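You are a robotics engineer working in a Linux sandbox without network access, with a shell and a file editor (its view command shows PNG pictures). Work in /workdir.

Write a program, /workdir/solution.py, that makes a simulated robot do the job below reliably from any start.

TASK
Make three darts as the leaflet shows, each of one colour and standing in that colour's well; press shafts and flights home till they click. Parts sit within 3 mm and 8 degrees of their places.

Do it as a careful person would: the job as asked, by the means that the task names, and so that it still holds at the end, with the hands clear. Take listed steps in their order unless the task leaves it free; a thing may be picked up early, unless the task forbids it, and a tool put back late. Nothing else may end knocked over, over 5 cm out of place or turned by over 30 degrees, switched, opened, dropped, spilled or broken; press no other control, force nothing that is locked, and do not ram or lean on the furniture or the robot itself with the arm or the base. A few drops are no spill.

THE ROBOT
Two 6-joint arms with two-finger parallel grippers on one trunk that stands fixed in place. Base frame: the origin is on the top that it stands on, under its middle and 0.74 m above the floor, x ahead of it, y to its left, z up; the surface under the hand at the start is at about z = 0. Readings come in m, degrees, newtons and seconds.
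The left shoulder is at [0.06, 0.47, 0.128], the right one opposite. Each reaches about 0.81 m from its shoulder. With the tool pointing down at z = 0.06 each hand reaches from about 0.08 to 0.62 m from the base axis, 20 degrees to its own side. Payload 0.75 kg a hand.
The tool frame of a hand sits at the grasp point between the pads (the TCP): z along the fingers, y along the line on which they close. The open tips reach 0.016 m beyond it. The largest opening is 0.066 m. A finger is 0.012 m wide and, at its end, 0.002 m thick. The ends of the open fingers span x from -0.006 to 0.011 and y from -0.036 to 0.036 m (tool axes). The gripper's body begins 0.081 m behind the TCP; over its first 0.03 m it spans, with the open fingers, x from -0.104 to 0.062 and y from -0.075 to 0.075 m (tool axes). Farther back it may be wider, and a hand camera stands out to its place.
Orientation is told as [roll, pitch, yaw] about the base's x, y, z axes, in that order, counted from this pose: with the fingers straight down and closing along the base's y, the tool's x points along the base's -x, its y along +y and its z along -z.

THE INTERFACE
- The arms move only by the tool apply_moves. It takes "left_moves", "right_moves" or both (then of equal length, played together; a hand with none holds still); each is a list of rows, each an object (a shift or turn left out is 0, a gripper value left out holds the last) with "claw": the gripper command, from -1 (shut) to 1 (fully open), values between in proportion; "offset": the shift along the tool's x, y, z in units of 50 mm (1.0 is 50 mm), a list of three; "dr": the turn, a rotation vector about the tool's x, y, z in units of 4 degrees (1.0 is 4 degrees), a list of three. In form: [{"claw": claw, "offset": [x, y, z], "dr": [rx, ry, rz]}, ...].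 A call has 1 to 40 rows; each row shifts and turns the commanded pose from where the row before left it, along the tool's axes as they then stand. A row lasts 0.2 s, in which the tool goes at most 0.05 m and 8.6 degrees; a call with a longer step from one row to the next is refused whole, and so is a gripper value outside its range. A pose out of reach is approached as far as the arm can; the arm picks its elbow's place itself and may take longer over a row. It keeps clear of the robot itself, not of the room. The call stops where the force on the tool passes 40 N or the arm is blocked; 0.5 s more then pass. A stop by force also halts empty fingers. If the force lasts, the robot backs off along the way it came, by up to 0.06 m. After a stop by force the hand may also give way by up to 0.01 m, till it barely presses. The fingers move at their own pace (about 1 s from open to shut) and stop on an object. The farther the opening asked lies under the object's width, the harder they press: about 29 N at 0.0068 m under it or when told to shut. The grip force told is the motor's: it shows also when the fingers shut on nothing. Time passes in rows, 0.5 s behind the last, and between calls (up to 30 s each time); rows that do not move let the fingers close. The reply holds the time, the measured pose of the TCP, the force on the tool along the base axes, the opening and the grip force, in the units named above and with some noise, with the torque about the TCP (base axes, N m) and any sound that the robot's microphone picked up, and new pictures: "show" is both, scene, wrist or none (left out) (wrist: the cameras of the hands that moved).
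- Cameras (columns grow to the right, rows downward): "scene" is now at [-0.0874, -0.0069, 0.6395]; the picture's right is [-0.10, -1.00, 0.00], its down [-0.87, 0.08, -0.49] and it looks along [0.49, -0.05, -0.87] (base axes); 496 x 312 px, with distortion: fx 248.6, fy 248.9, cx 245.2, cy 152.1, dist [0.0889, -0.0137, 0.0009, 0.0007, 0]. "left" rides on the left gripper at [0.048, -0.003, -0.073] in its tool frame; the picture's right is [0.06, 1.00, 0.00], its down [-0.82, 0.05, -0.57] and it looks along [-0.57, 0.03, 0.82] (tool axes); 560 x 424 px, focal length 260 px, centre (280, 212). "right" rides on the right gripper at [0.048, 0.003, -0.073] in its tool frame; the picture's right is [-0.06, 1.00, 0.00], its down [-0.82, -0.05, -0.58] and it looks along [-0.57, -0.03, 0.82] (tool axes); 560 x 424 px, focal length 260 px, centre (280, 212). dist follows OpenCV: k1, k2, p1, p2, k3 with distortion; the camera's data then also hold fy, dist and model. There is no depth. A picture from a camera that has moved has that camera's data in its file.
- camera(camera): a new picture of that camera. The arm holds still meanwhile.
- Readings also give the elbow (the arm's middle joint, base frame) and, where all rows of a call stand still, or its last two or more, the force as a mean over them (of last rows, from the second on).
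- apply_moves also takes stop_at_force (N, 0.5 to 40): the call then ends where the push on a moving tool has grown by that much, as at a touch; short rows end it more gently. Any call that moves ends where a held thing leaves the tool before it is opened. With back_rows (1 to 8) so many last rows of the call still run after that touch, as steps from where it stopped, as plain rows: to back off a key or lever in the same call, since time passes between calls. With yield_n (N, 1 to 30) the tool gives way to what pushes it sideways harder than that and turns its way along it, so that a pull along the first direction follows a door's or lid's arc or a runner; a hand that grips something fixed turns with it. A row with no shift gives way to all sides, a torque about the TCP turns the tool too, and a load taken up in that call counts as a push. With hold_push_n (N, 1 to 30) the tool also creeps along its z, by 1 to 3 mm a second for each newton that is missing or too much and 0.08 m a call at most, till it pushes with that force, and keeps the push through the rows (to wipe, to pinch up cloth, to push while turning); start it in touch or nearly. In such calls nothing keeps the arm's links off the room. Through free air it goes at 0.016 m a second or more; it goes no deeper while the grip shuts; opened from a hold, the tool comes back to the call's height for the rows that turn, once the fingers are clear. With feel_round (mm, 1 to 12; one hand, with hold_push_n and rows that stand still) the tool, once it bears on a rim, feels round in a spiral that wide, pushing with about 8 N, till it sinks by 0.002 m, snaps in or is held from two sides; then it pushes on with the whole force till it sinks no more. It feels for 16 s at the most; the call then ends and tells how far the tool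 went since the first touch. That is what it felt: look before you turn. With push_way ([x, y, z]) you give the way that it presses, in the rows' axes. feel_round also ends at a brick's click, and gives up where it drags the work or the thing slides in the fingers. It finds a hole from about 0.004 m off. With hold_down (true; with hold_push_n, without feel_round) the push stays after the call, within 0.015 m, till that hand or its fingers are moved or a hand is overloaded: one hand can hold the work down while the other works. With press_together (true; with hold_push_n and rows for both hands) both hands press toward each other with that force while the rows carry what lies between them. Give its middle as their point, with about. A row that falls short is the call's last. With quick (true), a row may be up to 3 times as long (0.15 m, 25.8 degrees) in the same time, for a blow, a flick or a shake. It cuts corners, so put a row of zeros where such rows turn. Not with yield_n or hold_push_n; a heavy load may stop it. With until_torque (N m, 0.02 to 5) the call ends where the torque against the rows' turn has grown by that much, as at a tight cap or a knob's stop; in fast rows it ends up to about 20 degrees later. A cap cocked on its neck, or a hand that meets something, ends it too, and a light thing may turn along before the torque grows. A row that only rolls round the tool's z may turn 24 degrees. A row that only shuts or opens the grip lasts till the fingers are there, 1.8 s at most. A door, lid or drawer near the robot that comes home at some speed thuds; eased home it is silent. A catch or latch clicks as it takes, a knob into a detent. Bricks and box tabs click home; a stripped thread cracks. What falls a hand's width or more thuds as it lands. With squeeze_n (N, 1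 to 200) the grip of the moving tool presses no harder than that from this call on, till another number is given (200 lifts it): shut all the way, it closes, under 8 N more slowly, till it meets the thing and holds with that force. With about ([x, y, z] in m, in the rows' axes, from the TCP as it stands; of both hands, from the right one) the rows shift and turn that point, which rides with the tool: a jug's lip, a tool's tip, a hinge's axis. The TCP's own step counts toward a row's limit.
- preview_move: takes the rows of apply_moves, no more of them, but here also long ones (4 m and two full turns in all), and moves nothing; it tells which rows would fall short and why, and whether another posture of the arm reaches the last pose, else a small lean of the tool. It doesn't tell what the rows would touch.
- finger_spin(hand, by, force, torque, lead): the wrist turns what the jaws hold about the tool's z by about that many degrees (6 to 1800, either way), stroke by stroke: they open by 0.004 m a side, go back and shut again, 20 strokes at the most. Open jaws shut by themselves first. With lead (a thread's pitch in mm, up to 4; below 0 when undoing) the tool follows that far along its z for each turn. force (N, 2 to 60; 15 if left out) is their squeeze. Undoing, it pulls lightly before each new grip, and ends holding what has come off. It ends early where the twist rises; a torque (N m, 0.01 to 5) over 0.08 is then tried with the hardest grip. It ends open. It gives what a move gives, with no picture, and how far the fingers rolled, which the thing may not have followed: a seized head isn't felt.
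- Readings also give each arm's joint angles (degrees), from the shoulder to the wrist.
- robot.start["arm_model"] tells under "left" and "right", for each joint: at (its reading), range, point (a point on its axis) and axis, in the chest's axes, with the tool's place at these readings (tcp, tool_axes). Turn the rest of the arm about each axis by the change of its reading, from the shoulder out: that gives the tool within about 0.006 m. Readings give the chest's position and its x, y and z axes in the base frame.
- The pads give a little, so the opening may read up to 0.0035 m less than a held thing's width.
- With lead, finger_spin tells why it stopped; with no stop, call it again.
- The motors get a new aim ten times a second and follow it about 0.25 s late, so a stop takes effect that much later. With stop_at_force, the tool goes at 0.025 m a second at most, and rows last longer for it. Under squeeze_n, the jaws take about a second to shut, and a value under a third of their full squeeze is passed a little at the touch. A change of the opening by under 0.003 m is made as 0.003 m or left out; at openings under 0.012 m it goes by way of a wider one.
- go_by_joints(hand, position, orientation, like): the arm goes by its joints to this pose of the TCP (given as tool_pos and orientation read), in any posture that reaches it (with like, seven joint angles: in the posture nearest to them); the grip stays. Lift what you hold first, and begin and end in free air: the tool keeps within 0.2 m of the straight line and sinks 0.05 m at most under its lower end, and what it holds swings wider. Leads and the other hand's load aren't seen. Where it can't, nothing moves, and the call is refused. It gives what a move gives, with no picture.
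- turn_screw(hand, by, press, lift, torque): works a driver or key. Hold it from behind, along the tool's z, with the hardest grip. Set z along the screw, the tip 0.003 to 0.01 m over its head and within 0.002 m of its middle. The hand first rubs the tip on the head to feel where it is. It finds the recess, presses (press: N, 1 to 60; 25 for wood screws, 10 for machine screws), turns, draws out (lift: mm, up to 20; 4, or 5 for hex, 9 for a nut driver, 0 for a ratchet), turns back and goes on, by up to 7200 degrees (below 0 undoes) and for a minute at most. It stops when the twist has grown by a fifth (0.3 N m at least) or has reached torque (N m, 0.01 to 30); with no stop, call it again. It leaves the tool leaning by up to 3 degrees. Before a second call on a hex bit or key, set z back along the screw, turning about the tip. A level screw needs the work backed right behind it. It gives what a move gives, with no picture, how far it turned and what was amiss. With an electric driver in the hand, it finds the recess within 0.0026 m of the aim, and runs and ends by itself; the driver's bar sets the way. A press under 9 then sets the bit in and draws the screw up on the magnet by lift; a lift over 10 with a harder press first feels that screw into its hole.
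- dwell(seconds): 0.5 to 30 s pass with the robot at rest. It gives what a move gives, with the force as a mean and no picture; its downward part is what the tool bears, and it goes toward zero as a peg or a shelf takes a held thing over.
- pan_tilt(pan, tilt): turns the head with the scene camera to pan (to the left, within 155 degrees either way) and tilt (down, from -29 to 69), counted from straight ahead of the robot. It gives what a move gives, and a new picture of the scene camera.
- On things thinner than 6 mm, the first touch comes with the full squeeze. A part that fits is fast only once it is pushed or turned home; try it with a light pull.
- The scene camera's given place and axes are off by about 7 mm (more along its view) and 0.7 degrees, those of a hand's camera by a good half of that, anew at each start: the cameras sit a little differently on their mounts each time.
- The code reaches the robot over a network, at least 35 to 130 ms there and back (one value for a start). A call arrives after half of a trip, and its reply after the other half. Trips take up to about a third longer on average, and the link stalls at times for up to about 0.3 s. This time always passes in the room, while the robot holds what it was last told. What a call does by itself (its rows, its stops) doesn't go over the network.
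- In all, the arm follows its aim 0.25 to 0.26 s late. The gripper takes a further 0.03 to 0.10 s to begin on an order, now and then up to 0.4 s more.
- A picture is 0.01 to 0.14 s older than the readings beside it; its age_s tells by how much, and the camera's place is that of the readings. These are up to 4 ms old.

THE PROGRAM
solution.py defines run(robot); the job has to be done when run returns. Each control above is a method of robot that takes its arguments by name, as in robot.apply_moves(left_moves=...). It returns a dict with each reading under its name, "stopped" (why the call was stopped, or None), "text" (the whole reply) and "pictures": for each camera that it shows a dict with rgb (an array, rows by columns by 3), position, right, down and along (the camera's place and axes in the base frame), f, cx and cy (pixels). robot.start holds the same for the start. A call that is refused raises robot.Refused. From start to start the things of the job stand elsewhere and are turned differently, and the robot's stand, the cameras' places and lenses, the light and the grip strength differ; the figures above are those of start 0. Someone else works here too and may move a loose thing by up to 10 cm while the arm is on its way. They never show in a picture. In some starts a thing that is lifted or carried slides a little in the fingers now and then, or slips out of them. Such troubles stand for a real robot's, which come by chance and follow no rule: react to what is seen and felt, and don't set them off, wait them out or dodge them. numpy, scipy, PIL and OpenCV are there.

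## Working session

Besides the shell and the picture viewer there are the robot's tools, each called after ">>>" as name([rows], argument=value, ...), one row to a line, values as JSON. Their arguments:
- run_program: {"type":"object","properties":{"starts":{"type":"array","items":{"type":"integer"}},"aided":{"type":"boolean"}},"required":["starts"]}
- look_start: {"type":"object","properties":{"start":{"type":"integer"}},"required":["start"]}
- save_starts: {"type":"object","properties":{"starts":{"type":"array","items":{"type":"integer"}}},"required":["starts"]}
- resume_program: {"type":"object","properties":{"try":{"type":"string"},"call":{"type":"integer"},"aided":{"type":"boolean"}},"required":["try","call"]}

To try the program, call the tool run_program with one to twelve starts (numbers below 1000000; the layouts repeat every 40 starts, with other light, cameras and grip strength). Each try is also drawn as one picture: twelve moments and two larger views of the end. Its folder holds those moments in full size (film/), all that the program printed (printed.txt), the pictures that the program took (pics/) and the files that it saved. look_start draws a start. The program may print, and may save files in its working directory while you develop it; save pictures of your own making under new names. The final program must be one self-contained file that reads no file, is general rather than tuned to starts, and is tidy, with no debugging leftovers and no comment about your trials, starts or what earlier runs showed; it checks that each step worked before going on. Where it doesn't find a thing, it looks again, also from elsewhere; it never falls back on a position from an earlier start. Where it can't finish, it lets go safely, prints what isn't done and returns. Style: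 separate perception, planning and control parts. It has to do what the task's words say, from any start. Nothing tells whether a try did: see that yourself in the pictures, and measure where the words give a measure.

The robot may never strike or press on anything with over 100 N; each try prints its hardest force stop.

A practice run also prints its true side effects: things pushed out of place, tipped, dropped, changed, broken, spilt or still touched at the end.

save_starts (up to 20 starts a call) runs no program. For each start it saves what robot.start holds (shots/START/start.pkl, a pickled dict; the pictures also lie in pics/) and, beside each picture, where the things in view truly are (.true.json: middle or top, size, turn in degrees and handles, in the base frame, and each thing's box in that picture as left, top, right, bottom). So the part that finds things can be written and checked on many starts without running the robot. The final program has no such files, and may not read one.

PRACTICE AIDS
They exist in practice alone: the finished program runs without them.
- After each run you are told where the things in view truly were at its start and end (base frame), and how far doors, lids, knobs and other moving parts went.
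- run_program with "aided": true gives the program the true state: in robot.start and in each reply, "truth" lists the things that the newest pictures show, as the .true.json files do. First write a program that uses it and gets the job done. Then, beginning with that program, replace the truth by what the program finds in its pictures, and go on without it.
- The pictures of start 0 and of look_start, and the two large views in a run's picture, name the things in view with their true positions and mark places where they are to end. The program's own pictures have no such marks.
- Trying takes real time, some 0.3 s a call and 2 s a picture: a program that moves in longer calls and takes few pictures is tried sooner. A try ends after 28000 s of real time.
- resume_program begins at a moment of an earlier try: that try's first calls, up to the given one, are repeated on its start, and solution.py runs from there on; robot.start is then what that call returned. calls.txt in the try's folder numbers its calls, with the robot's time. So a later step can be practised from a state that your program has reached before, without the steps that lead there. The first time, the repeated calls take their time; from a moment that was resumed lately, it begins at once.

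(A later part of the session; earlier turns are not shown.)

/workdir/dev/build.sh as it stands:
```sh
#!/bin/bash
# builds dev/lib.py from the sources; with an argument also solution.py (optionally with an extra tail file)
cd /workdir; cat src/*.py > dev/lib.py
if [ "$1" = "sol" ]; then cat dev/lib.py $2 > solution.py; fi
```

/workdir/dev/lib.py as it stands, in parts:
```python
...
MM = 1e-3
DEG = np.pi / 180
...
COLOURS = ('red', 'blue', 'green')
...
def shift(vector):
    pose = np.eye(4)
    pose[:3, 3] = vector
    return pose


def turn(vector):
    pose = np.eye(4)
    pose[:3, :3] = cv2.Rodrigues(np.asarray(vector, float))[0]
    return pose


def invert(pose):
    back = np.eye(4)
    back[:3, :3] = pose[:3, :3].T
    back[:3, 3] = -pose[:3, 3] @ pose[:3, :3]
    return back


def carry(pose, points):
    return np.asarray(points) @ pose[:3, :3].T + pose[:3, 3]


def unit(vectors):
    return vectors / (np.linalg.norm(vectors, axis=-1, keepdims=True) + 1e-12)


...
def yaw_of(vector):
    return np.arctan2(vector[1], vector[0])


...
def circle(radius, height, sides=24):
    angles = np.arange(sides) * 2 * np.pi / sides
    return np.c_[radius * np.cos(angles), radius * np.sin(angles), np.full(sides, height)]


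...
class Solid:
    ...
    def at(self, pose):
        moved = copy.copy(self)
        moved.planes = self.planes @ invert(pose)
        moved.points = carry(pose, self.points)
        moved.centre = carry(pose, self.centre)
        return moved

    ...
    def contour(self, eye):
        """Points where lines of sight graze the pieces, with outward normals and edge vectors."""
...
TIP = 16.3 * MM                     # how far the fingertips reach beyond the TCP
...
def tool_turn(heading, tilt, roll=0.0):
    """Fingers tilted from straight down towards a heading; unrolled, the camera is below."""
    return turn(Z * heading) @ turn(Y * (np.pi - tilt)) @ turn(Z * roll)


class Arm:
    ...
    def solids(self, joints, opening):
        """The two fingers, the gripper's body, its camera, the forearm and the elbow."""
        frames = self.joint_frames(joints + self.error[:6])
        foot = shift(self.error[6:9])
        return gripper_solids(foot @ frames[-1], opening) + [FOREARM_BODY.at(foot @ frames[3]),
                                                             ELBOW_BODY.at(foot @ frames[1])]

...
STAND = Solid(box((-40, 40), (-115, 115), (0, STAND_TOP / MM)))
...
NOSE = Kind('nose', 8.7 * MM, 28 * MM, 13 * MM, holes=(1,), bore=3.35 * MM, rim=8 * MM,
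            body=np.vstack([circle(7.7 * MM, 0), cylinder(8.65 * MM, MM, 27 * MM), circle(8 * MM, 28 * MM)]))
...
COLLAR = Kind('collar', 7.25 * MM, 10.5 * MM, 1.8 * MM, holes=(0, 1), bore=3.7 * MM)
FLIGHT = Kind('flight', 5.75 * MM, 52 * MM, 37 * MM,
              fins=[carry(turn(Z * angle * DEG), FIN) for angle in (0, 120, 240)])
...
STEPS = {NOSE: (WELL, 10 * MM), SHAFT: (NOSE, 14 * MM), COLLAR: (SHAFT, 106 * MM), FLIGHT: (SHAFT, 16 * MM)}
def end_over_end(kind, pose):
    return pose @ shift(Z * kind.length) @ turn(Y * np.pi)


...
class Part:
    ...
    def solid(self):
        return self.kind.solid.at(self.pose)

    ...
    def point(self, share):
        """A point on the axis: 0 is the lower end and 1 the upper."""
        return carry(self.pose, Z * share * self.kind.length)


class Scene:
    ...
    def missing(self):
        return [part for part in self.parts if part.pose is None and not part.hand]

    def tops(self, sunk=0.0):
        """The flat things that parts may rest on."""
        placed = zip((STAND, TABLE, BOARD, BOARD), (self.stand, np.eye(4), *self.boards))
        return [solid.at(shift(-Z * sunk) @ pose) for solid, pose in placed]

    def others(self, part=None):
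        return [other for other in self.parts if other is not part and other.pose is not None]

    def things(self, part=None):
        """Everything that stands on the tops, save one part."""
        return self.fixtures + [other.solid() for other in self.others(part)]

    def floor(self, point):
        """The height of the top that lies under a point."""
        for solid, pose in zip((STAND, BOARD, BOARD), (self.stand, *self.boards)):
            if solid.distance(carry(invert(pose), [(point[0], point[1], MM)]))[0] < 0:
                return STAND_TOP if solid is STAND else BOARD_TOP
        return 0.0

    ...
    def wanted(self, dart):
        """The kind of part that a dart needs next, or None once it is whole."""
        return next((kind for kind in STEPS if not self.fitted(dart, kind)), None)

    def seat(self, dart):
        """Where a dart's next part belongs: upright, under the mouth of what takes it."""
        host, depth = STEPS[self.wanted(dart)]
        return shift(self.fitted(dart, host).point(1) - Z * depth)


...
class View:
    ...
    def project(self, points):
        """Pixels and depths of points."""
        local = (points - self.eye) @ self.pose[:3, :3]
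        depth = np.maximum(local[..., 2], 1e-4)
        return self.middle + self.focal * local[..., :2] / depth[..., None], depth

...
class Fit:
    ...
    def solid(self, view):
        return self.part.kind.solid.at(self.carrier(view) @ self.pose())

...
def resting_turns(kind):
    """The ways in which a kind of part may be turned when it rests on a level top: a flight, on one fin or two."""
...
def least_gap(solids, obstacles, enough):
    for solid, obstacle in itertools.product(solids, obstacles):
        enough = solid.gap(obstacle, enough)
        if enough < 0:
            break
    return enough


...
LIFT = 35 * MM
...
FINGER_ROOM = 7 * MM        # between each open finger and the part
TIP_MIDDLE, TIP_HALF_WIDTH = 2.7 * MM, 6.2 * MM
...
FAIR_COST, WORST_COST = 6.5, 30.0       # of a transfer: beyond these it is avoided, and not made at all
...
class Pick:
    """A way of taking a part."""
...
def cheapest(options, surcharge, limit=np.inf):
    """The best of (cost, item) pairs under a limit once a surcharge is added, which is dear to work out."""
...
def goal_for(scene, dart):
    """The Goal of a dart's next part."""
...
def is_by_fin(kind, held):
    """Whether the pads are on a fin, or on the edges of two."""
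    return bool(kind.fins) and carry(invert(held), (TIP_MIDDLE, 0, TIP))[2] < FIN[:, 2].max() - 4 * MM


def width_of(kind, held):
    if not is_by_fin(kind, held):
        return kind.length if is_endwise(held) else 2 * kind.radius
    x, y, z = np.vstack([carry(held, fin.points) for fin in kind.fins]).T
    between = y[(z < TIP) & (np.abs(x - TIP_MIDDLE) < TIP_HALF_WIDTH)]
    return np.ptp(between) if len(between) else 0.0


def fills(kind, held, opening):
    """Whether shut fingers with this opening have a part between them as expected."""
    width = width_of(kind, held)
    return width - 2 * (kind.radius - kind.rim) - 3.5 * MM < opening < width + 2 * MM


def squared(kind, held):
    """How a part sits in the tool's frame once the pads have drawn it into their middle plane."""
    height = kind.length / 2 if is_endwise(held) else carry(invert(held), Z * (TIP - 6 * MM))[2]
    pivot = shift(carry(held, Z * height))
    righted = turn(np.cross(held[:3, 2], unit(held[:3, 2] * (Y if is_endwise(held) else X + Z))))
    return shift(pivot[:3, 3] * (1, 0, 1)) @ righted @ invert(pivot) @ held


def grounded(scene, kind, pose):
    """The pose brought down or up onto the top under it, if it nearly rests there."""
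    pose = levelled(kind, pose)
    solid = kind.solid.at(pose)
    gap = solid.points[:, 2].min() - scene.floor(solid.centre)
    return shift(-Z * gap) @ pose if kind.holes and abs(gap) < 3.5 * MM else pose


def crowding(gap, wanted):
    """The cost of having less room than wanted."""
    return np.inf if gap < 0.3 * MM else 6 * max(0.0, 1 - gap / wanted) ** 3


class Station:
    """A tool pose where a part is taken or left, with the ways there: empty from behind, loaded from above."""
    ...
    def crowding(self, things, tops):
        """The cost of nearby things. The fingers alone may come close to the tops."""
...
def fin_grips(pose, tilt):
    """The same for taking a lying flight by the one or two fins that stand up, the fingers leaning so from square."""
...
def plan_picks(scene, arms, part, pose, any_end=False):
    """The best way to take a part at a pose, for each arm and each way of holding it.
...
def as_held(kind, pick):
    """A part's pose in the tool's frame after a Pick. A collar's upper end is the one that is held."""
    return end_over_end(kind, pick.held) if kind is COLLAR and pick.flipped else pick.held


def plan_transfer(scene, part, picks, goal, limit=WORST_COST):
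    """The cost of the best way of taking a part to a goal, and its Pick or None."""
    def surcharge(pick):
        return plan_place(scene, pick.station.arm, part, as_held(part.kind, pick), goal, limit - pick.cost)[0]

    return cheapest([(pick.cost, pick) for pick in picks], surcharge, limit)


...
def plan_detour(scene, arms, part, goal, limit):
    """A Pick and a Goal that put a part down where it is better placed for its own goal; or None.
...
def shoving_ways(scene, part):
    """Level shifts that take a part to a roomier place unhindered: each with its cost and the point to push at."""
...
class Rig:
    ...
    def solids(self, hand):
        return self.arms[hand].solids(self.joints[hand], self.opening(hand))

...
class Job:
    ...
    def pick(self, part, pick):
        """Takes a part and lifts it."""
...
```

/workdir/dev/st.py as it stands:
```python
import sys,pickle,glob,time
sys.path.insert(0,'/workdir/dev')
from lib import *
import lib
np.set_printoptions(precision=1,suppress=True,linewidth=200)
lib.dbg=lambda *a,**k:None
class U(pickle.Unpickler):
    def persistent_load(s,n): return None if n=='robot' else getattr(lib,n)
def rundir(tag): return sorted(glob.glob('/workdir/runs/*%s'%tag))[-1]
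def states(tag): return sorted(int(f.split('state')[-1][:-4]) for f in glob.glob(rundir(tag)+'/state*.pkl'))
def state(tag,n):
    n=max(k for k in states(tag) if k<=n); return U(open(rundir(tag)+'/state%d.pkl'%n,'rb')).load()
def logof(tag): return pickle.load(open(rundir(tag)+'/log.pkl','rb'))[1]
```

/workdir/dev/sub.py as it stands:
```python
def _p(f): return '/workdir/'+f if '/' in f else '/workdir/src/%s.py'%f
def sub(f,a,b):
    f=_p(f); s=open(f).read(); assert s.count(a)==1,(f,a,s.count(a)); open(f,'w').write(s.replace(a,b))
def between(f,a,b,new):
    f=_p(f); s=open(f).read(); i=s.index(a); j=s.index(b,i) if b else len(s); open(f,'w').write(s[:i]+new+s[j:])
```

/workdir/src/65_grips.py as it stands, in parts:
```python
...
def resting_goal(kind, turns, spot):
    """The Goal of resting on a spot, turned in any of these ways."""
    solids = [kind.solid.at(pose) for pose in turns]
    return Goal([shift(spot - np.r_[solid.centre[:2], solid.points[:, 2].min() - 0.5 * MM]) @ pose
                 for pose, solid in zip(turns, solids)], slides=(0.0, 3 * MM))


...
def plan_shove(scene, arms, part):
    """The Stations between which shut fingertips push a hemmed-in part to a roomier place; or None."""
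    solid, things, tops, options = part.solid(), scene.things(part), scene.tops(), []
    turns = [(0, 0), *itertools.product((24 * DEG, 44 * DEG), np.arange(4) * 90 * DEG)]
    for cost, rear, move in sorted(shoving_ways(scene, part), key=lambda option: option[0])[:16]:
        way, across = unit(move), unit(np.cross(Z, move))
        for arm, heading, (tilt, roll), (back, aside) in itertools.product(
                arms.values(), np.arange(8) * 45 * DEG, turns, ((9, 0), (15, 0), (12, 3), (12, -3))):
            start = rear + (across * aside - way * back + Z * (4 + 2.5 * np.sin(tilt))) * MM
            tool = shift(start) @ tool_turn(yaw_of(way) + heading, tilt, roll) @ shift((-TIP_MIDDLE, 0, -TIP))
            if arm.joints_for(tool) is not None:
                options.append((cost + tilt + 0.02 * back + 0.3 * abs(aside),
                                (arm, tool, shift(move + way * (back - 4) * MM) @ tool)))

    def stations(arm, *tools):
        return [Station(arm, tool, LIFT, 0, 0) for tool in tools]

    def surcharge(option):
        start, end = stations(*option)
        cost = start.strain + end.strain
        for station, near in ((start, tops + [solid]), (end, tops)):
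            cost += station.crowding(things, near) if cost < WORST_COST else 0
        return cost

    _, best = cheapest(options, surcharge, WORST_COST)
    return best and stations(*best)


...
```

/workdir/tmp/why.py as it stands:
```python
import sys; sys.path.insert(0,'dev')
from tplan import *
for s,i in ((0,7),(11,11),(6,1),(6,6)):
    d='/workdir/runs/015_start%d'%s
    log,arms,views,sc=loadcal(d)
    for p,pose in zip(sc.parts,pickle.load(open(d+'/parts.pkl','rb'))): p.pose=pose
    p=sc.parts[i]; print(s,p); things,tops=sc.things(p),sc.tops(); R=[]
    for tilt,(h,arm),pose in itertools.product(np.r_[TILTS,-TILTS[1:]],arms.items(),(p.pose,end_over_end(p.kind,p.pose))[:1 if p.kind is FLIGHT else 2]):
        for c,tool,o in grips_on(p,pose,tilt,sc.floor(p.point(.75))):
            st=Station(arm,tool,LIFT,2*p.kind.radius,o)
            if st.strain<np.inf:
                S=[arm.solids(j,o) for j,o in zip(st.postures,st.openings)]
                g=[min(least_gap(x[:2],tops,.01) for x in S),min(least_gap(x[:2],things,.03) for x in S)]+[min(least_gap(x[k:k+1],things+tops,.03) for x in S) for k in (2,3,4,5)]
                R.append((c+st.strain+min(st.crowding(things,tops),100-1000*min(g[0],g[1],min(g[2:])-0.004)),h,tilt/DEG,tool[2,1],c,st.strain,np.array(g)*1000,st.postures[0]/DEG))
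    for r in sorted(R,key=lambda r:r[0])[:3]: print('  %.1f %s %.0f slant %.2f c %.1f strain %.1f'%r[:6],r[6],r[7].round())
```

```bash
cd /workdir; cat > tmp/e.py <<'E'
from sub import *
f='65_grips'
between(f,'''                options.append((cost + tilt + 0.02''','def viewing_poses','''                options.append((cost + tilt + 0.02 * back + 0.3 * abs(aside), (arm, tool, move + way * (back - 4) * MM)))

    def stations(arm, tool, stroke):
        return [Station(arm, shift(stroke * share) @ tool, LIFT, 0, 0) for share in (0, 0.5, 1)]

    def surcharge(option):
        start, halfway, end = stations(*option)
        cost = start.strain + max(halfway.strain, end.strain)
        for station, near in ((start, tops + [solid]), (end, tops), (halfway, tops)):
            cost += station.crowding(things, near) if cost < WORST_COST else 0
        return cost

    _, best = cheapest(options, surcharge, WORST_COST)
    return best and stations(*best)[::2]


''')
between(f,'def fin_grips','def plan_picks','''def fin_grips(pose, tilt):
    """The same for taking a lying flight by the one or two fins that stand up, the fingers leaning so from square.

    They may also lean sideways on a single fin; the flight then rolls as they shut.
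    """
    for sixth, roll, share in itertools.product(range(6), (0, np.pi), (1, 0.6)):
        turned = pose @ turn(Z * sixth * 60 * DEG)
        height = (0 if sixth % 2 else FLIGHT.radius) + 2 * MM + TIP_HALF_WIDTH * abs(np.sin(tilt))
        for lean in np.array((0,) if sixth % 2 else (0, 14, -14, 27, -27)) * DEG if turned[2, 0] > 0.85 else ():
            tool = (turned @ shift((height + 8 * MM * abs(lean), 0, 23 * MM)) @ turn(Z * lean)
                    @ tool_turn(0, tilt - 90 * DEG, roll) @ shift((-TIP_MIDDLE, 0, -TIP)))
            yield (3 + 3 * abs(tilt) + 4 * abs(lean) + 3 * (1 - share), tool,
                   width_of(FLIGHT, invert(tool) @ pose) + 2 * share * FINGER_ROOM)


''')
between(f,'def as_held','def plan_transfer','''def as_held(kind, pick):
    """A part's pose in the tool's frame after a Pick.

    A collar's upper end is the one that is held. A fin lies flat between the pads.
    """
    if is_by_fin(kind, pick.held):
        lean = (yaw_of(pick.held[1, :2]) - 60 * DEG) % (60 * DEG) - 30 * DEG
        pads = shift((TIP_MIDDLE, 0, TIP - 3 * MM))
        return pads @ turn(pick.held[:3, 2] * lean) @ invert(pads) @ pick.held
    return end_over_end(kind, pick.held) if kind is COLLAR and pick.flipped else pick.held


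''')
E
dev/py tmp/e.py; dev/build.sh; cd dev; ./py why.py 041_start171 568 flight blue; cat > ../tmp/s.py <<'E'
from st import *
job=state('041_start171',568)[0]; sc=job.scene
p=[p for p in sc.parts if p.kind is FLIGHT and not p.dart and p.colour=='blue'][0]
for k in plan_picks(sc,job.arms,p,p.pose,any_end=True):
    h=squared(FLIGHT,as_held(FLIGHT,k)); print(k.cost,k.station.tool[:3,2],k.station.openings[0]/MM,width_of(FLIGHT,k.held)/MM,width_of(FLIGHT,h)/MM,fills(FLIGHT,h,0),fills(FLIGHT,h,0.0015),h[:3,0],h[:3,3]/MM,is_by_fin(FLIGHT,h))
E
./py ../tmp/s.py
```

```text
at [ 160.5 -114.9   17.1] axis [ 0.3 -1.   0.1] stand frame [-66.7 -73.9  17.1] gap 7.534463373584058 25.362463800526065
picks [] 0.9s
shove None 3.7s
```

```bash
cd /workdir/dev; cat > ../tmp/s.py <<'E'
from st import *
job=state('041_start171',568)[0]; sc=job.scene; kind=FLIGHT
p=[p for p in sc.parts if p.kind is FLIGHT and not p.dart and p.colour=='blue'][0]
pose=grounded(sc,kind,p.pose); things,tops=sc.things(p),sc.tops()
names=['rack','pins','leaf','walls','mast','footL','footR']+[str(o) for o in sc.others(p)]
for tilt in (0,12,-12,24,-24):
  for (cost,tool,op),arm in itertools.product(list(fin_grips(pose,tilt*DEG)),job.arms.values()):
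    if cost>5.4+3*abs(tilt*DEG) or op-width_of(kind,invert(tool)@pose)<0.012: continue
    st=Station(arm,tool,LIFT,width_of(kind,invert(tool)@pose),op)
    if st.strain<np.inf:
        so=[arm.solids(j,o) for j,o in zip(st.postures,st.openings)]
        g=[min(least_gap(s[2:],[t],.05) for s in so) for t in things]
        if min(g)>-0.012: print(tilt,arm.hand,tool[:3,2],'%.1f'%st.strain,[round(float(x)/MM,1) for x in (min(least_gap(s[:2],tops,.02) for s in so),min(least_gap(s[:2],things,.02) for s in so),min(g)-.004)],names[np.argmin(g)])
    elif tilt==0: print(tilt,arm.hand,tool[:3,2],'no reach',len(st.postures))
E
./py ../tmp/s.py
```

```text
0 left [-0.  -0.1 -1. ] no reach 1
0 right [-0.  -0.1 -1. ] 0.0 [-3.9, 8.3, -1.5] green flight
0 left [-0.  -0.1 -1. ] no reach 1
```

```bash
cd /workdir/dev; cat > ../tmp/s.py <<'E'
from st import *
job=state('041_start171',568)[0]; sc=job.scene; kind=FLIGHT
p=[p for p in sc.parts if p.kind is FLIGHT and not p.dart and p.colour=='blue'][0]
print(np.round(p.pose,3), p.solid().points[:,2].min()/MM)
T=[]
for v in p.views[:5]:
    c=v.project(p.point(.5))[0].astype(int); im=cv2.copyMakeBorder(v.image,60,60,60,60,0)[c[1]+20:c[1]+100,c[0]+20:c[0]+100]
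    im=cv2.resize(im,None,fx=4,fy=4,interpolation=cv2.INTER_CUBIC); a=im.copy()
    for q in v.project(p.solid().contour(v.eye)[0])[0]: cv2.circle(a,tuple(((q-c+40+.5)*4).astype(int)),1,(255,255,0),-1)
    T.append(np.vstack([im,a]))
cv2.imwrite('/workdir/tmp/a.png',np.hstack(T)[...,::-1])
log=logof('041_start171'); prev=None
for i,(n,k,r) in enumerate(log):
    for t in r.get('truth',[]):
        if 'blue dart flight' in t['name']:
            c=(tuple(t['centre']),t.get('yaw'))
            if c!=prev: print(i,t); prev=c
E
./py ../tmp/s.py
```

```text
[[-0.   1.   0.3  0.2]
 [-0.1  0.3 -1.  -0.1]
 [-1.  -0.   0.1  0. ]
 [ 0.   0.   0.   1. ]] -1.1886106023454526
0 {'name': 'blue dart flight', 'centre': [0.159, -0.115, 0.014], 'size': [0.034, 0.029, 0.052], 'yaw': 15.0, 'tilt': 84, 'foot_top_z': [-0.004, 0.031]}
```

View /workdir/tmp/a.png

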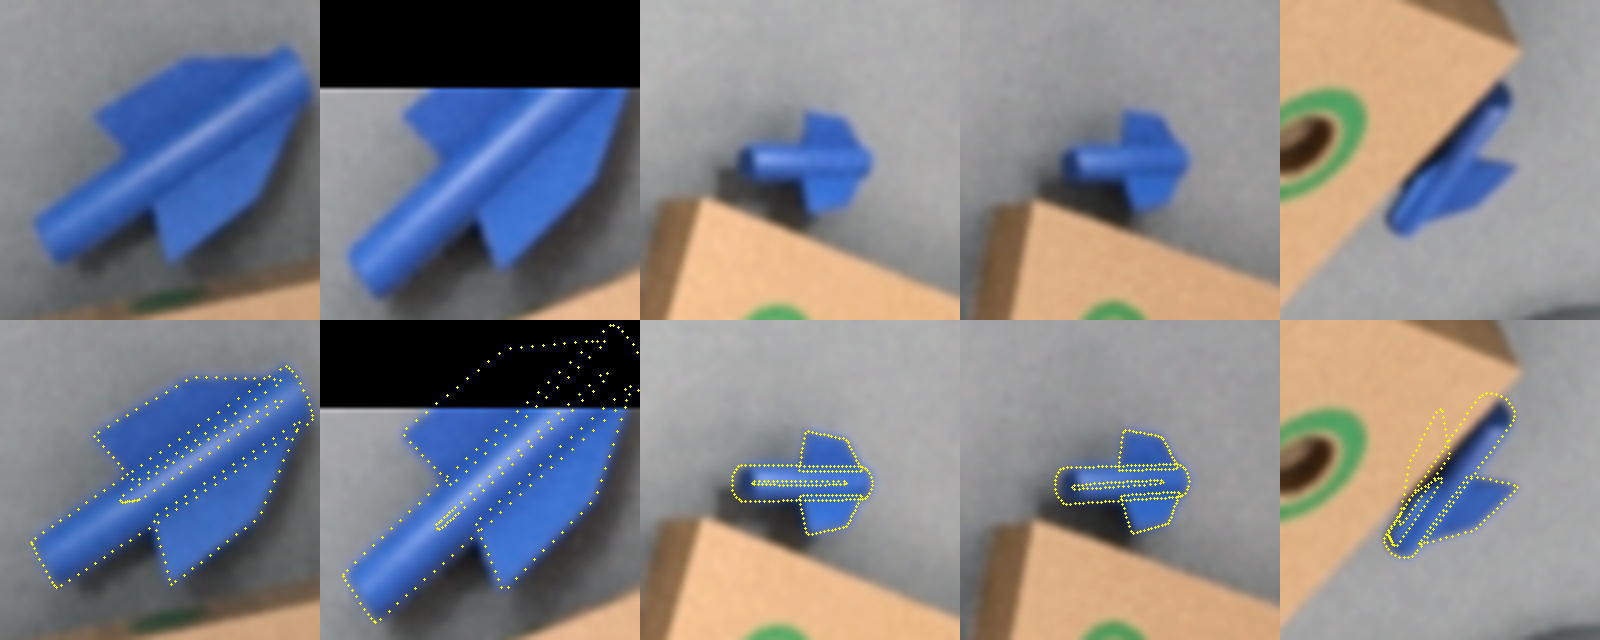

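```bash
cd /workdir; cat > tmp/e.py <<'E'
from sub import *
f='65_grips'
between(f,'def fin_grips','def plan_picks','''def fin_grips(pose, tilt):
    """The same for taking a lying flight by a raised fin or across two, the fingers leaning so from square.

    They may also lean sideways on a single fin; the flight then rolls as they shut.
    """
    for sixth, lean, roll, share in itertools.product(range(6), np.array((0, 14, -14, 27, -27)) * DEG,
                                                      (0, np.pi), (1, 0.6)):
        turned, across_two = pose @ turn(Z * sixth * 60 * DEG), sixth % 2
        height = (0 if across_two else FLIGHT.radius) + 2 * MM + TIP_HALF_WIDTH * abs(np.sin(tilt)) + 8 * MM * abs(lean)
        tool = (turned @ shift((height, 0, 23 * MM)) @ turn(Z * lean) @ tool_turn(0, tilt - 90 * DEG, roll)
                @ shift((-TIP_MIDDLE, 0, -TIP)))
        if turned[2, 0] > 0.85 and not lean if across_two else turned[2, 0] > 0.3 and tool[2, 2] < -0.3:
            yield (3 + 3 * abs(tilt) + 4 * abs(lean) + 3 * (1 - share) + 2 * (1 - turned[2, 0]), tool,
                   width_of(FLIGHT, invert(tool) @ pose) + 2 * share * FINGER_ROOM)


''')
E
dev/py tmp/e.py; dev/build.sh; cd dev; ./py why.py 041_start171 568 flight blue; cat > ../tmp/s.py <<'E'
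from st import *
job=state('041_start171',568)[0]; sc=job.scene
p=[p for p in sc.parts if p.kind is FLIGHT and not p.dart and p.colour=='blue'][0]
for k in plan_picks(sc,job.arms,p,p.pose,any_end=True):
    h=squared(FLIGHT,as_held(FLIGHT,k)); print(k.cost,k.station.tool[:3,2],k.station.openings[0]/MM,width_of(FLIGHT,k.held)/MM,width_of(FLIGHT,h)/MM,fills(FLIGHT,h,0),fills(FLIGHT,h,0.0015),h[:3,0],h[:3,3]/MM,is_by_fin(FLIGHT,h))
for c,r,m in sorted(shoving_ways(sc,p),key=lambda o:o[0]): print('%.2f'%c,carry(invert(sc.stand),r)/MM,(sc.stand[:3,:3].T@m)/MM)
E
./py ../tmp/s.py
```

```text
at [ 160.5 -114.9   17.1] axis [ 0.3 -1.   0.1] stand frame [-66.7 -73.9  17.1] gap 7.534463373584058 25.362463800526065
picks [] 1.0s
shove None 3.8s
1.83 [-58.6 -54.9   0. ] [-23.  -55.4   0. ]
1.98 [-58.6 -54.9   0. ] [-30.6 -73.9   0. ]
2.48 [-56.7 -98.4   0. ] [-23.   55.4   0. ]
2.54 [-56.7 -98.4   0. ] [-30.6  73.9   0. ]
2.60 [-56.7 -98.4   0. ] [-15.3  37.    0. ]
2.68 [-58.6 -54.9   0. ] [-15.3 -37.    0. ]
2.97 [-66.7 -47.6   0. ] [ -0. -80.   0.]
3.42 [-53.4 -61.1   0. ] [-42.4 -42.4   0. ]
3.71 [-53.4 -61.1   0. ] [-28.3 -28.3   0. ]
3.82 [-53.4 -61.1   0. ] [-56.6 -56.6   0. ]
3.98 [-53.4 -61.1   0. ] [-14.1 -14.1   0. ]
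```

```bash
cd /workdir/dev; cat > ../tmp/s.py <<'E'
from st import *
job=state('041_start171',568)[0]; sc=job.scene; kind=FLIGHT
p=[p for p in sc.parts if p.kind is FLIGHT and not p.dart and p.colour=='blue'][0]
pose=grounded(sc,kind,p.pose); things,tops=sc.things(p),sc.tops()
names=['rack','pins','leaf','walls','mast','footL','footR']+[str(o) for o in sc.others(p)]
def rep(arm,st,tops):
    so=[arm.solids(j,o) for j,o in zip(st.postures,st.openings)]
    g=[min(least_gap(s[2:],[t],.05) for s in so) for t in things+tops]
    return [round(float(x)/MM,1) for x in (min(least_gap(s[:2],tops,.02) for s in so),min(least_gap(s[:2],things,.02) for s in so),min(g)-.004)],(names+['stand','table','b','b','self'])[np.argmin(g)]
for tilt in (0,12,-12,24,-24):
  for (cost,tool,op),arm in itertools.product(list(fin_grips(pose,tilt*DEG)),job.arms.values()):
    if op-width_of(kind,invert(tool)@pose)<0.012: continue
    st=Station(arm,tool,LIFT,width_of(kind,invert(tool)@pose),op)
    if st.strain<np.inf:
        r=rep(arm,st,tops)
        if min(r[0])>-15: print(tilt,arm.hand,tool[:3,2],'%.1f'%st.strain,*r)
    elif tilt==0 and tool[0,2]>0: print(tilt,arm.hand,tool[:3,2],'no reach',len(st.postures))
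turns = [(0, 0), *itertools.product((24 * DEG, 44 * DEG), np.arange(4) * 90 * DEG)]
for cost,rear,move in sorted(shoving_ways(sc,p),key=lambda o:o[0])[:7]:
    way=unit(move); best=[]
    for arm,heading,(tilt,roll) in itertools.product(job.arms.values(),np.arange(8)*45*DEG,turns):
        start = rear + (- way * 15 + Z * (4 + 2.5 * np.sin(tilt))) * MM
        tool = shift(start) @ tool_turn(yaw_of(way) + heading, tilt, roll) @ shift((-TIP_MIDDLE, 0, -TIP))
        sts=[Station(arm,shift(s*(move+way*.011))@tool,LIFT,0,0) for s in (0,.5,1)]
        if all(s.strain<np.inf for s in sts):
            r=[rep(arm,s,tops+[p.solid()]*(i==0)) for i,s in enumerate(sts)]
            best.append((min(min(x[0]) for x in r),arm.hand,tool[:3,2],r))
    print(move/MM,len(best),max(best,key=lambda b:b[0],default=None))
E
./py ../tmp/s.py
```

```text
0 right [-0.  -0.1 -1. ] 0.0 [-3.9, 8.3, -1.5] green flight
0 left [ 0.8  0.2 -0.5] no reach 1
0 right [ 0.8  0.2 -0.5] no reach 1
0 left [ 0.8  0.2 -0.5] no reach 1
0 right [ 0.8  0.2 -0.5] no reach 1
0 left [ 0.9  0.2 -0.3] no reach 1
0 right [ 0.9  0.2 -0.3] no reach 1
0 left [ 0.9  0.2 -0.3] no reach 1
0 right [ 0.9  0.2 -0.3] no reach 1
0 left [ 0.7  0.1 -0.7] no reach 1
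0 right [ 0.7  0.1 -0.7] no reach 1
0 left [ 0.7  0.1 -0.7] no reach 1
0 right [ 0.7  0.1 -0.7] no reach 1
0 left [ 0.5  0.1 -0.9] no reach 1
0 right [ 0.5  0.1 -0.9] no reach 1
0 left [ 0.5  0.1 -0.9] no reach 1
0 right [ 0.5  0.1 -0.9] no reach 1
[-28.4 -52.9   0. ] 35 (-6.7, 'right', array([-0., -0., -1.]), [([-3.6, 17.4, -0.6], 'blue shaft'), ([4.0, 20.0, -6.7], 'green flight'), ([4.0, 20.0, 6.2], 'green flight')])
[-37.9 -70.5   0. ] 26 (-16.2, 'right', array([-0.2, -0.4, -0.9]), [([-8.9, 4.0, -16.2], 'blue shaft'), ([1.4, 20.0, -7.3], 'green flight'), ([4.2, 20.0, -4.5], 'green flight')])
[-17.3  57.5   0. ] 33 (-9.9, 'right', array([-0.2,  0.7, -0.7]), [([-2.4, 20.0, 1.9], 'b'), ([-9.9, 20.0, 2.6], 'b'), ([-4.6, 20.0, -4.6], 'green shaft')])
[-23.1  76.6   0. ] 33 (-8.6, 'right', array([-0.2,  0.7, -0.7]), [([-2.4, 20.0, 1.9], 'b'), ([-8.6, 20.0, 1.6], 'b'), ([1.5, 20.0, -6.0], 'stand')])
[-11.5  38.3   0. ] 43 (-5.2, 'right', array([-0.,  0., -1.]), [([-5.2, 17.8, -3.8], 'green flight'), ([1.7, 20.0, 1.1], 'green flight'), ([4.0, 20.0, -0.2], 'green flight')])
[-18.9 -35.2   0. ] 37 (-3.6, 'right', array([-0., -0., -1.]), [([-3.6, 17.4, -0.6], 'blue shaft'), ([3.4, 20.0, -1.1], 'green flight'), ([4.0, 20.0, 2.9], 'green flight')])
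[ -8.  -79.6   0. ] 37 (-3.7, 'right', array([ 0. ,  0.4, -0.9]), [([-3.7, 20.0, -3.2], 'green flight'), ([4.2, 20.0, 14.3], 'green shaft'), ([4.2, 20.0, 27.6], 'green flight')])
```

```bash
cd /workdir; sed -i 's/((9, 0), (15, 0), (12, 3), (12, -3))):/((9, 0), (15, 0), (22, 0), (12, 3), (12, -3))):/' src/65_grips.py; dev/build.sh; cd dev; cat > tnear.py <<'E'
# tnear.py KIND N seed : parts within 25 mm of the stand; can they be taken or shoved, with and without darts
from st import *
kind=getattr(lib,sys.argv[1].upper()); N=int(sys.argv[2]); rng=np.random.default_rng(int(sys.argv[3]))
J=[]
for tag in ['031_start13','031_start9','031_start10','031_start3']:
    for n in states(tag):
        s=state(tag,n)
        if len(s)>1: continue
        job=s[0]; w=[job.scene.wanted(d) for d in COLOURS]
        if w[1] is kind and w[0] is kind and w[2] is not kind and not any(p.hand for p in job.scene.parts): J.append(job); break
res=Counter()
def solve(job,part):
    picks=plan_picks(job.scene,job.arms,part,part.pose,any_end=True)
    if picks:
        k=min(picks,key=lambda k:k.cost)
        if is_by_fin(kind,k.held):
            plain=[q for q in picks if not is_by_fin(kind,q.held) or abs(q.station.tool[2,1])<0.15]
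            return 'fin' if abs(k.station.tool[2,1])<0.15 else 'finlean' if plain else 'finlean only'
        return 'pick'
    return 'shove' if plan_shove(job.scene,job.arms,part) else 'NONE'
while sum(res.values())<N:
    job=J[rng.integers(len(J))]; scene=job.scene
    for a in job.arms.values(): a.barred=[]
    part=[p for p in scene.parts if p.kind is kind and not p.dart and p.colour in ('blue','brass')][0]
    xy=carry(scene.stand,rng.uniform(-1,1,3)*(0.1,0.175,0)); xy[2]=scene.floor(xy)
    turns=resting_turns(kind); standing=kind.holes and rng.random()<0.3
    if kind is FLIGHT: t=turn(Z*rng.uniform(0,6.3))@turn(Y*85*DEG)@turn(Z*rng.choice([0,60],p=[.3,.7])*DEG)
    else: t=turns[-1] if standing else turn(Z*rng.uniform(0,6.3))@turn(Y*90*DEG)
    pose=shift(-Z*0.5*MM)@resting_goal(kind,[t],xy).poses[0]; sol=kind.solid.at(pose)
    if xy[2]>0.02 or len({scene.floor(p) for p in sol.points})>1 or xy[0]<0.13: continue
    near=least_gap([sol],scene.tops()[:1],.2)
    if not 0.005<near<0.03 or least_gap([sol],scene.things(part),.2)<0.005: continue
    keep=part.pose; part.pose=pose
    a=solve(job,part); b=''
    if a=='NONE':
        tall=[(p,p.pose) for p in scene.parts if p.dart and p.kind is not NOSE]
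        for p,_ in tall: p.pose=None
        b=solve(job,part)
        for p,q in tall: p.pose=q
    if a not in('pick','fin'): print(a,b,'at',xy/MM,'stand',carry(invert(scene.stand),xy)/MM,'axis',pose[:3,2],'up %.0f'%pose[2,0],'near %.0f'%(near/MM),flush=True)
    part.pose=keep; res[a,b]+=1
print(res)
E
(timeout 560 ./py tnear.py flight 70 1 > ../tmp/n1.txt &  timeout 560 ./py tnear.py collar 70 2 > ../tmp/n2.txt; wait); cat ../tmp/n1.txt ../tmp/n2.txt
```

```text
Counter({('pick', ''): 63, ('fin', ''): 7})
NONE NONE at [ 293.7 -171.5    0. ] stand [  18.2 -128.5    0. ] axis [0.5 0.9 0. ] up -1 near 5
NONE NONE at [ 284.4 -176.4    0. ] stand [   8.9 -133.2    0. ] axis [ 0.9 -0.5  0. ] up -1 near 9
Counter({('pick', ''): 68, ('NONE', 'NONE'): 2})
```

```bash
cd /workdir/dev; cat > tstand.py <<'E'
# tstand.py N seed : is the whole job plannable with the stand moved by up to 10 cm
from st import *
N=int(sys.argv[1]); rng=np.random.default_rng(int(sys.argv[2]))
tags=[t.split('/')[-1] for t in glob.glob('/workdir/runs/0[34][1781]_*') if t.split('/')[-1][:3] in ('037','038','041')]
done=0
while done<N:
    tag=tags[rng.integers(len(tags))]; job=state(tag,states(tag)[0])[0]; scene=job.scene
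    if scene.missing(): continue
    for _ in range(30):
        a=rng.uniform(0,6.283); d=rng.uniform(0.03,0.1); st=shift((d*np.cos(a),d*np.sin(a),0))@scene.stand@turn(Z*rng.uniform(-8,8)*DEG)
        if least_gap([STAND.at(st)],scene.things()+scene.tops()[2:],.02)>0.004: break
    else: continue
    scene.stand=st; done+=1; out=[]; t0=time.time()
    for kind in STEPS:
        for dart in COLOURS[::-1]:
            goal=goal_for(scene,dart); choice=[p for p in scene.parts if p.kind is kind and not p.dart and p.colour in (dart,'brass')]; note=''
            for left in (2,1,0):
                cost,pick,part=min(((*plan_transfer(scene,p,plan_picks(scene,job.arms,p,p.pose),goal),p) for p in choice),key=lambda x:x[0])
                det=left and cost>FAIR_COST and plan_detour(scene,job.arms,part,goal,min(cost-1.5,WORST_COST))
                if det: part.pose=det[1].poses[0]; note+='D'
                else: break
            if not pick: note+='F%d'%len(plan_picks(scene,job.arms,part,part.pose,any_end=True))
            out.append('%s%.0f'%(note,cost)); part.pose=scene.seat(dart); part.dart=dart
    print(tag,st[:2,3]/MM,' '.join(out),'%.0fs'%(time.time()-t0),flush=True)
E
(timeout 570 ./py tstand.py 30 1 > ../tmp/n1.txt &  timeout 570 ./py tstand.py 30 2 > ../tmp/n2.txt; wait); cat ../tmp/n1.txt ../tmp/n2.txt | sed 's/\[ */[/' | sort -t'[' -k2 -n
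```

```text
041_start179 [161.8 -13.5] 0 D2 0 2 1 0 1 2 1 D4 D3 5 26s
038_start122 [175.6 -15.9] 0 5 0 1 0 0 1 2 2 2 3 D3 22s
037_start31 [210.2  -6.7] 1 0 0 1 0 0 2 2 3 3 3 3 19s
041_start179 [210.7  -5.3] 0 D2 0 1 0 0 1 1 1 D3 D3 4 28s
041_start173 [219.3 -32.2] 0 0 1 1 0 0 2 2 2 3 D5 D5 29s
041_start212 [220.3  -4.1] 0 D2 0 1 0 0 2 2 2 D3 2 4 22s
038_start125 [230.4 -56.8] 0 0 0 1 1 0 2 2 2 D2 D5 D2 33s
038_start125 [236.8   3.3] 0 0 0 1 0 0 2 2 1 D3 D5 D5 29s
037_start35 [240.1 -50.4] 1 0 6 1 0 0 1 2 3 3 D2 D4 27s
041_start178 [240.6 -26.8] 0 0 2 1 0 0 1 2 2 3 2 2 23s
038_start128 [241.9 -49.8] 0 0 0 1 0 0 2 2 2 4 D5 3 29s
037_start46 [242.3 -27.1] 0 D3 0 1 0 0 2 2 D2 6 D5 D2 24s
041_start160 [249.  -60.2] 0 0 0 1 1 0 2 2 D2 4 3 D4 29s
041_start178 [252.8  -3. ] 0 0 2 1 0 0 1 2 2 3 2 2 23s
038_start126 [256.3 -37.7] 0 D3 0 1 0 0 2 2 D2 6 D5 D2 25s
038_start126 [262.5  -4.8] 0 D3 0 1 0 0 2 2 D3 5 D5 D2 23s
037_start46 [266.2 -46. ] 0 D3 0 1 1 0 2 2 D3 6 D5 D2 24s
041_start171 [271.5 -55.5] 0 2 0 1 1 0 2 2 2 4 4 5 26s
041_start178 [273.4   3.1] 0 0 3 1 0 0 1 2 2 3 2 2 25s
041_start180 [273.5  23.1] 0 0 0 1 0 0 1 2 3 3 3 2 20s
041_start177 [275.  -43.5] 0 D1 1 1 1 0 2 2 3 2 2 D3 28s
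041_start172 [277.1 -55.5] 0 6 0 1 1 0 2 2 2 D2 2 3 23s
041_start178 [278.2   6.8] 0 0 3 1 0 0 1 2 3 3 2 2 23s
038_start122 [281.1 -37.1] 0 D5 0 1 0 0 2 2 2 2 2 D2 32s
038_start122 [286.4 -30.4] 0 D5 0 1 0 0 2 2 2 3 2 D2 31s
037_start32 [291.4 -19.1] 0 0 1 1 0 0 1 2 5 3 D5 D2 24s
041_start171 [293.7 -37.6] 0 5 0 1 1 0 2 2 2 4 3 4 23s
041_start172 [296.1   2.3] 0 D4 0 1 0 0 2 2 2 D3 2 4 25s
041_start172 [298.9 -58.6] 0 D3 0 1 1 0 2 2 2 D3 2 3 30s
041_start160 [299.7 -60.7] 0 0 0 1 1 0 2 2 D2 4 5 D4 30s
041_start180 [302.7  -1.2] 0 0 0 1 0 0 1 2 2 3 2 2 22s
041_start180 [303.2   2.6] 0 0 0 1 0 0 1 2 2 3 2 2 22s
037_start34 [304.9  11. ] 0 0 0 1 0 0 2 2 6 5 5 2 19s
038_start123 [305.  -43.6] D5 0 0 1 1 0 2 2 2 6 2 D3 24s
038_start123 [306.8 -37.8] D2 0 0 1 1 0 2 2 2 6 2 D3 28s
037_start33 [307.5 -12.3] 0 0 D4 1 0 0 2 2 3 D5 3 2 28s
038_start126 [311.3 -55.6] 0 D4 0 1 1 0 2 2 D4 4 D5 D2 26s
037_start34 [317.  -19.6] 0 0 0 1 0 0 2 2 4 4 5 2 21s
038_start123 [325.6 -38.5] D5 0 0 1 1 0 2 2 3 D4 2 D3 24s
041_start174 [330.  -35.5] 0 1 0 1 1 0 1 2 5 2 4 4 20s
041_start171 [331.3 -42.2] 0 5 0 1 1 0 2 2 2 3 3 4 28s
041_start174 [341.1 -22.3] 0 1 0 1 1 0 1 2 3 2 4 5 20s
037_start33 [346.2 -50.3] 0 0 D4 2 1 0 2 2 2 F0inf 3 2 26s
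037_start38 [350.5 -18.8] 0 0 0 1 1 0 1 2 4 2 D2 D5 28s
```

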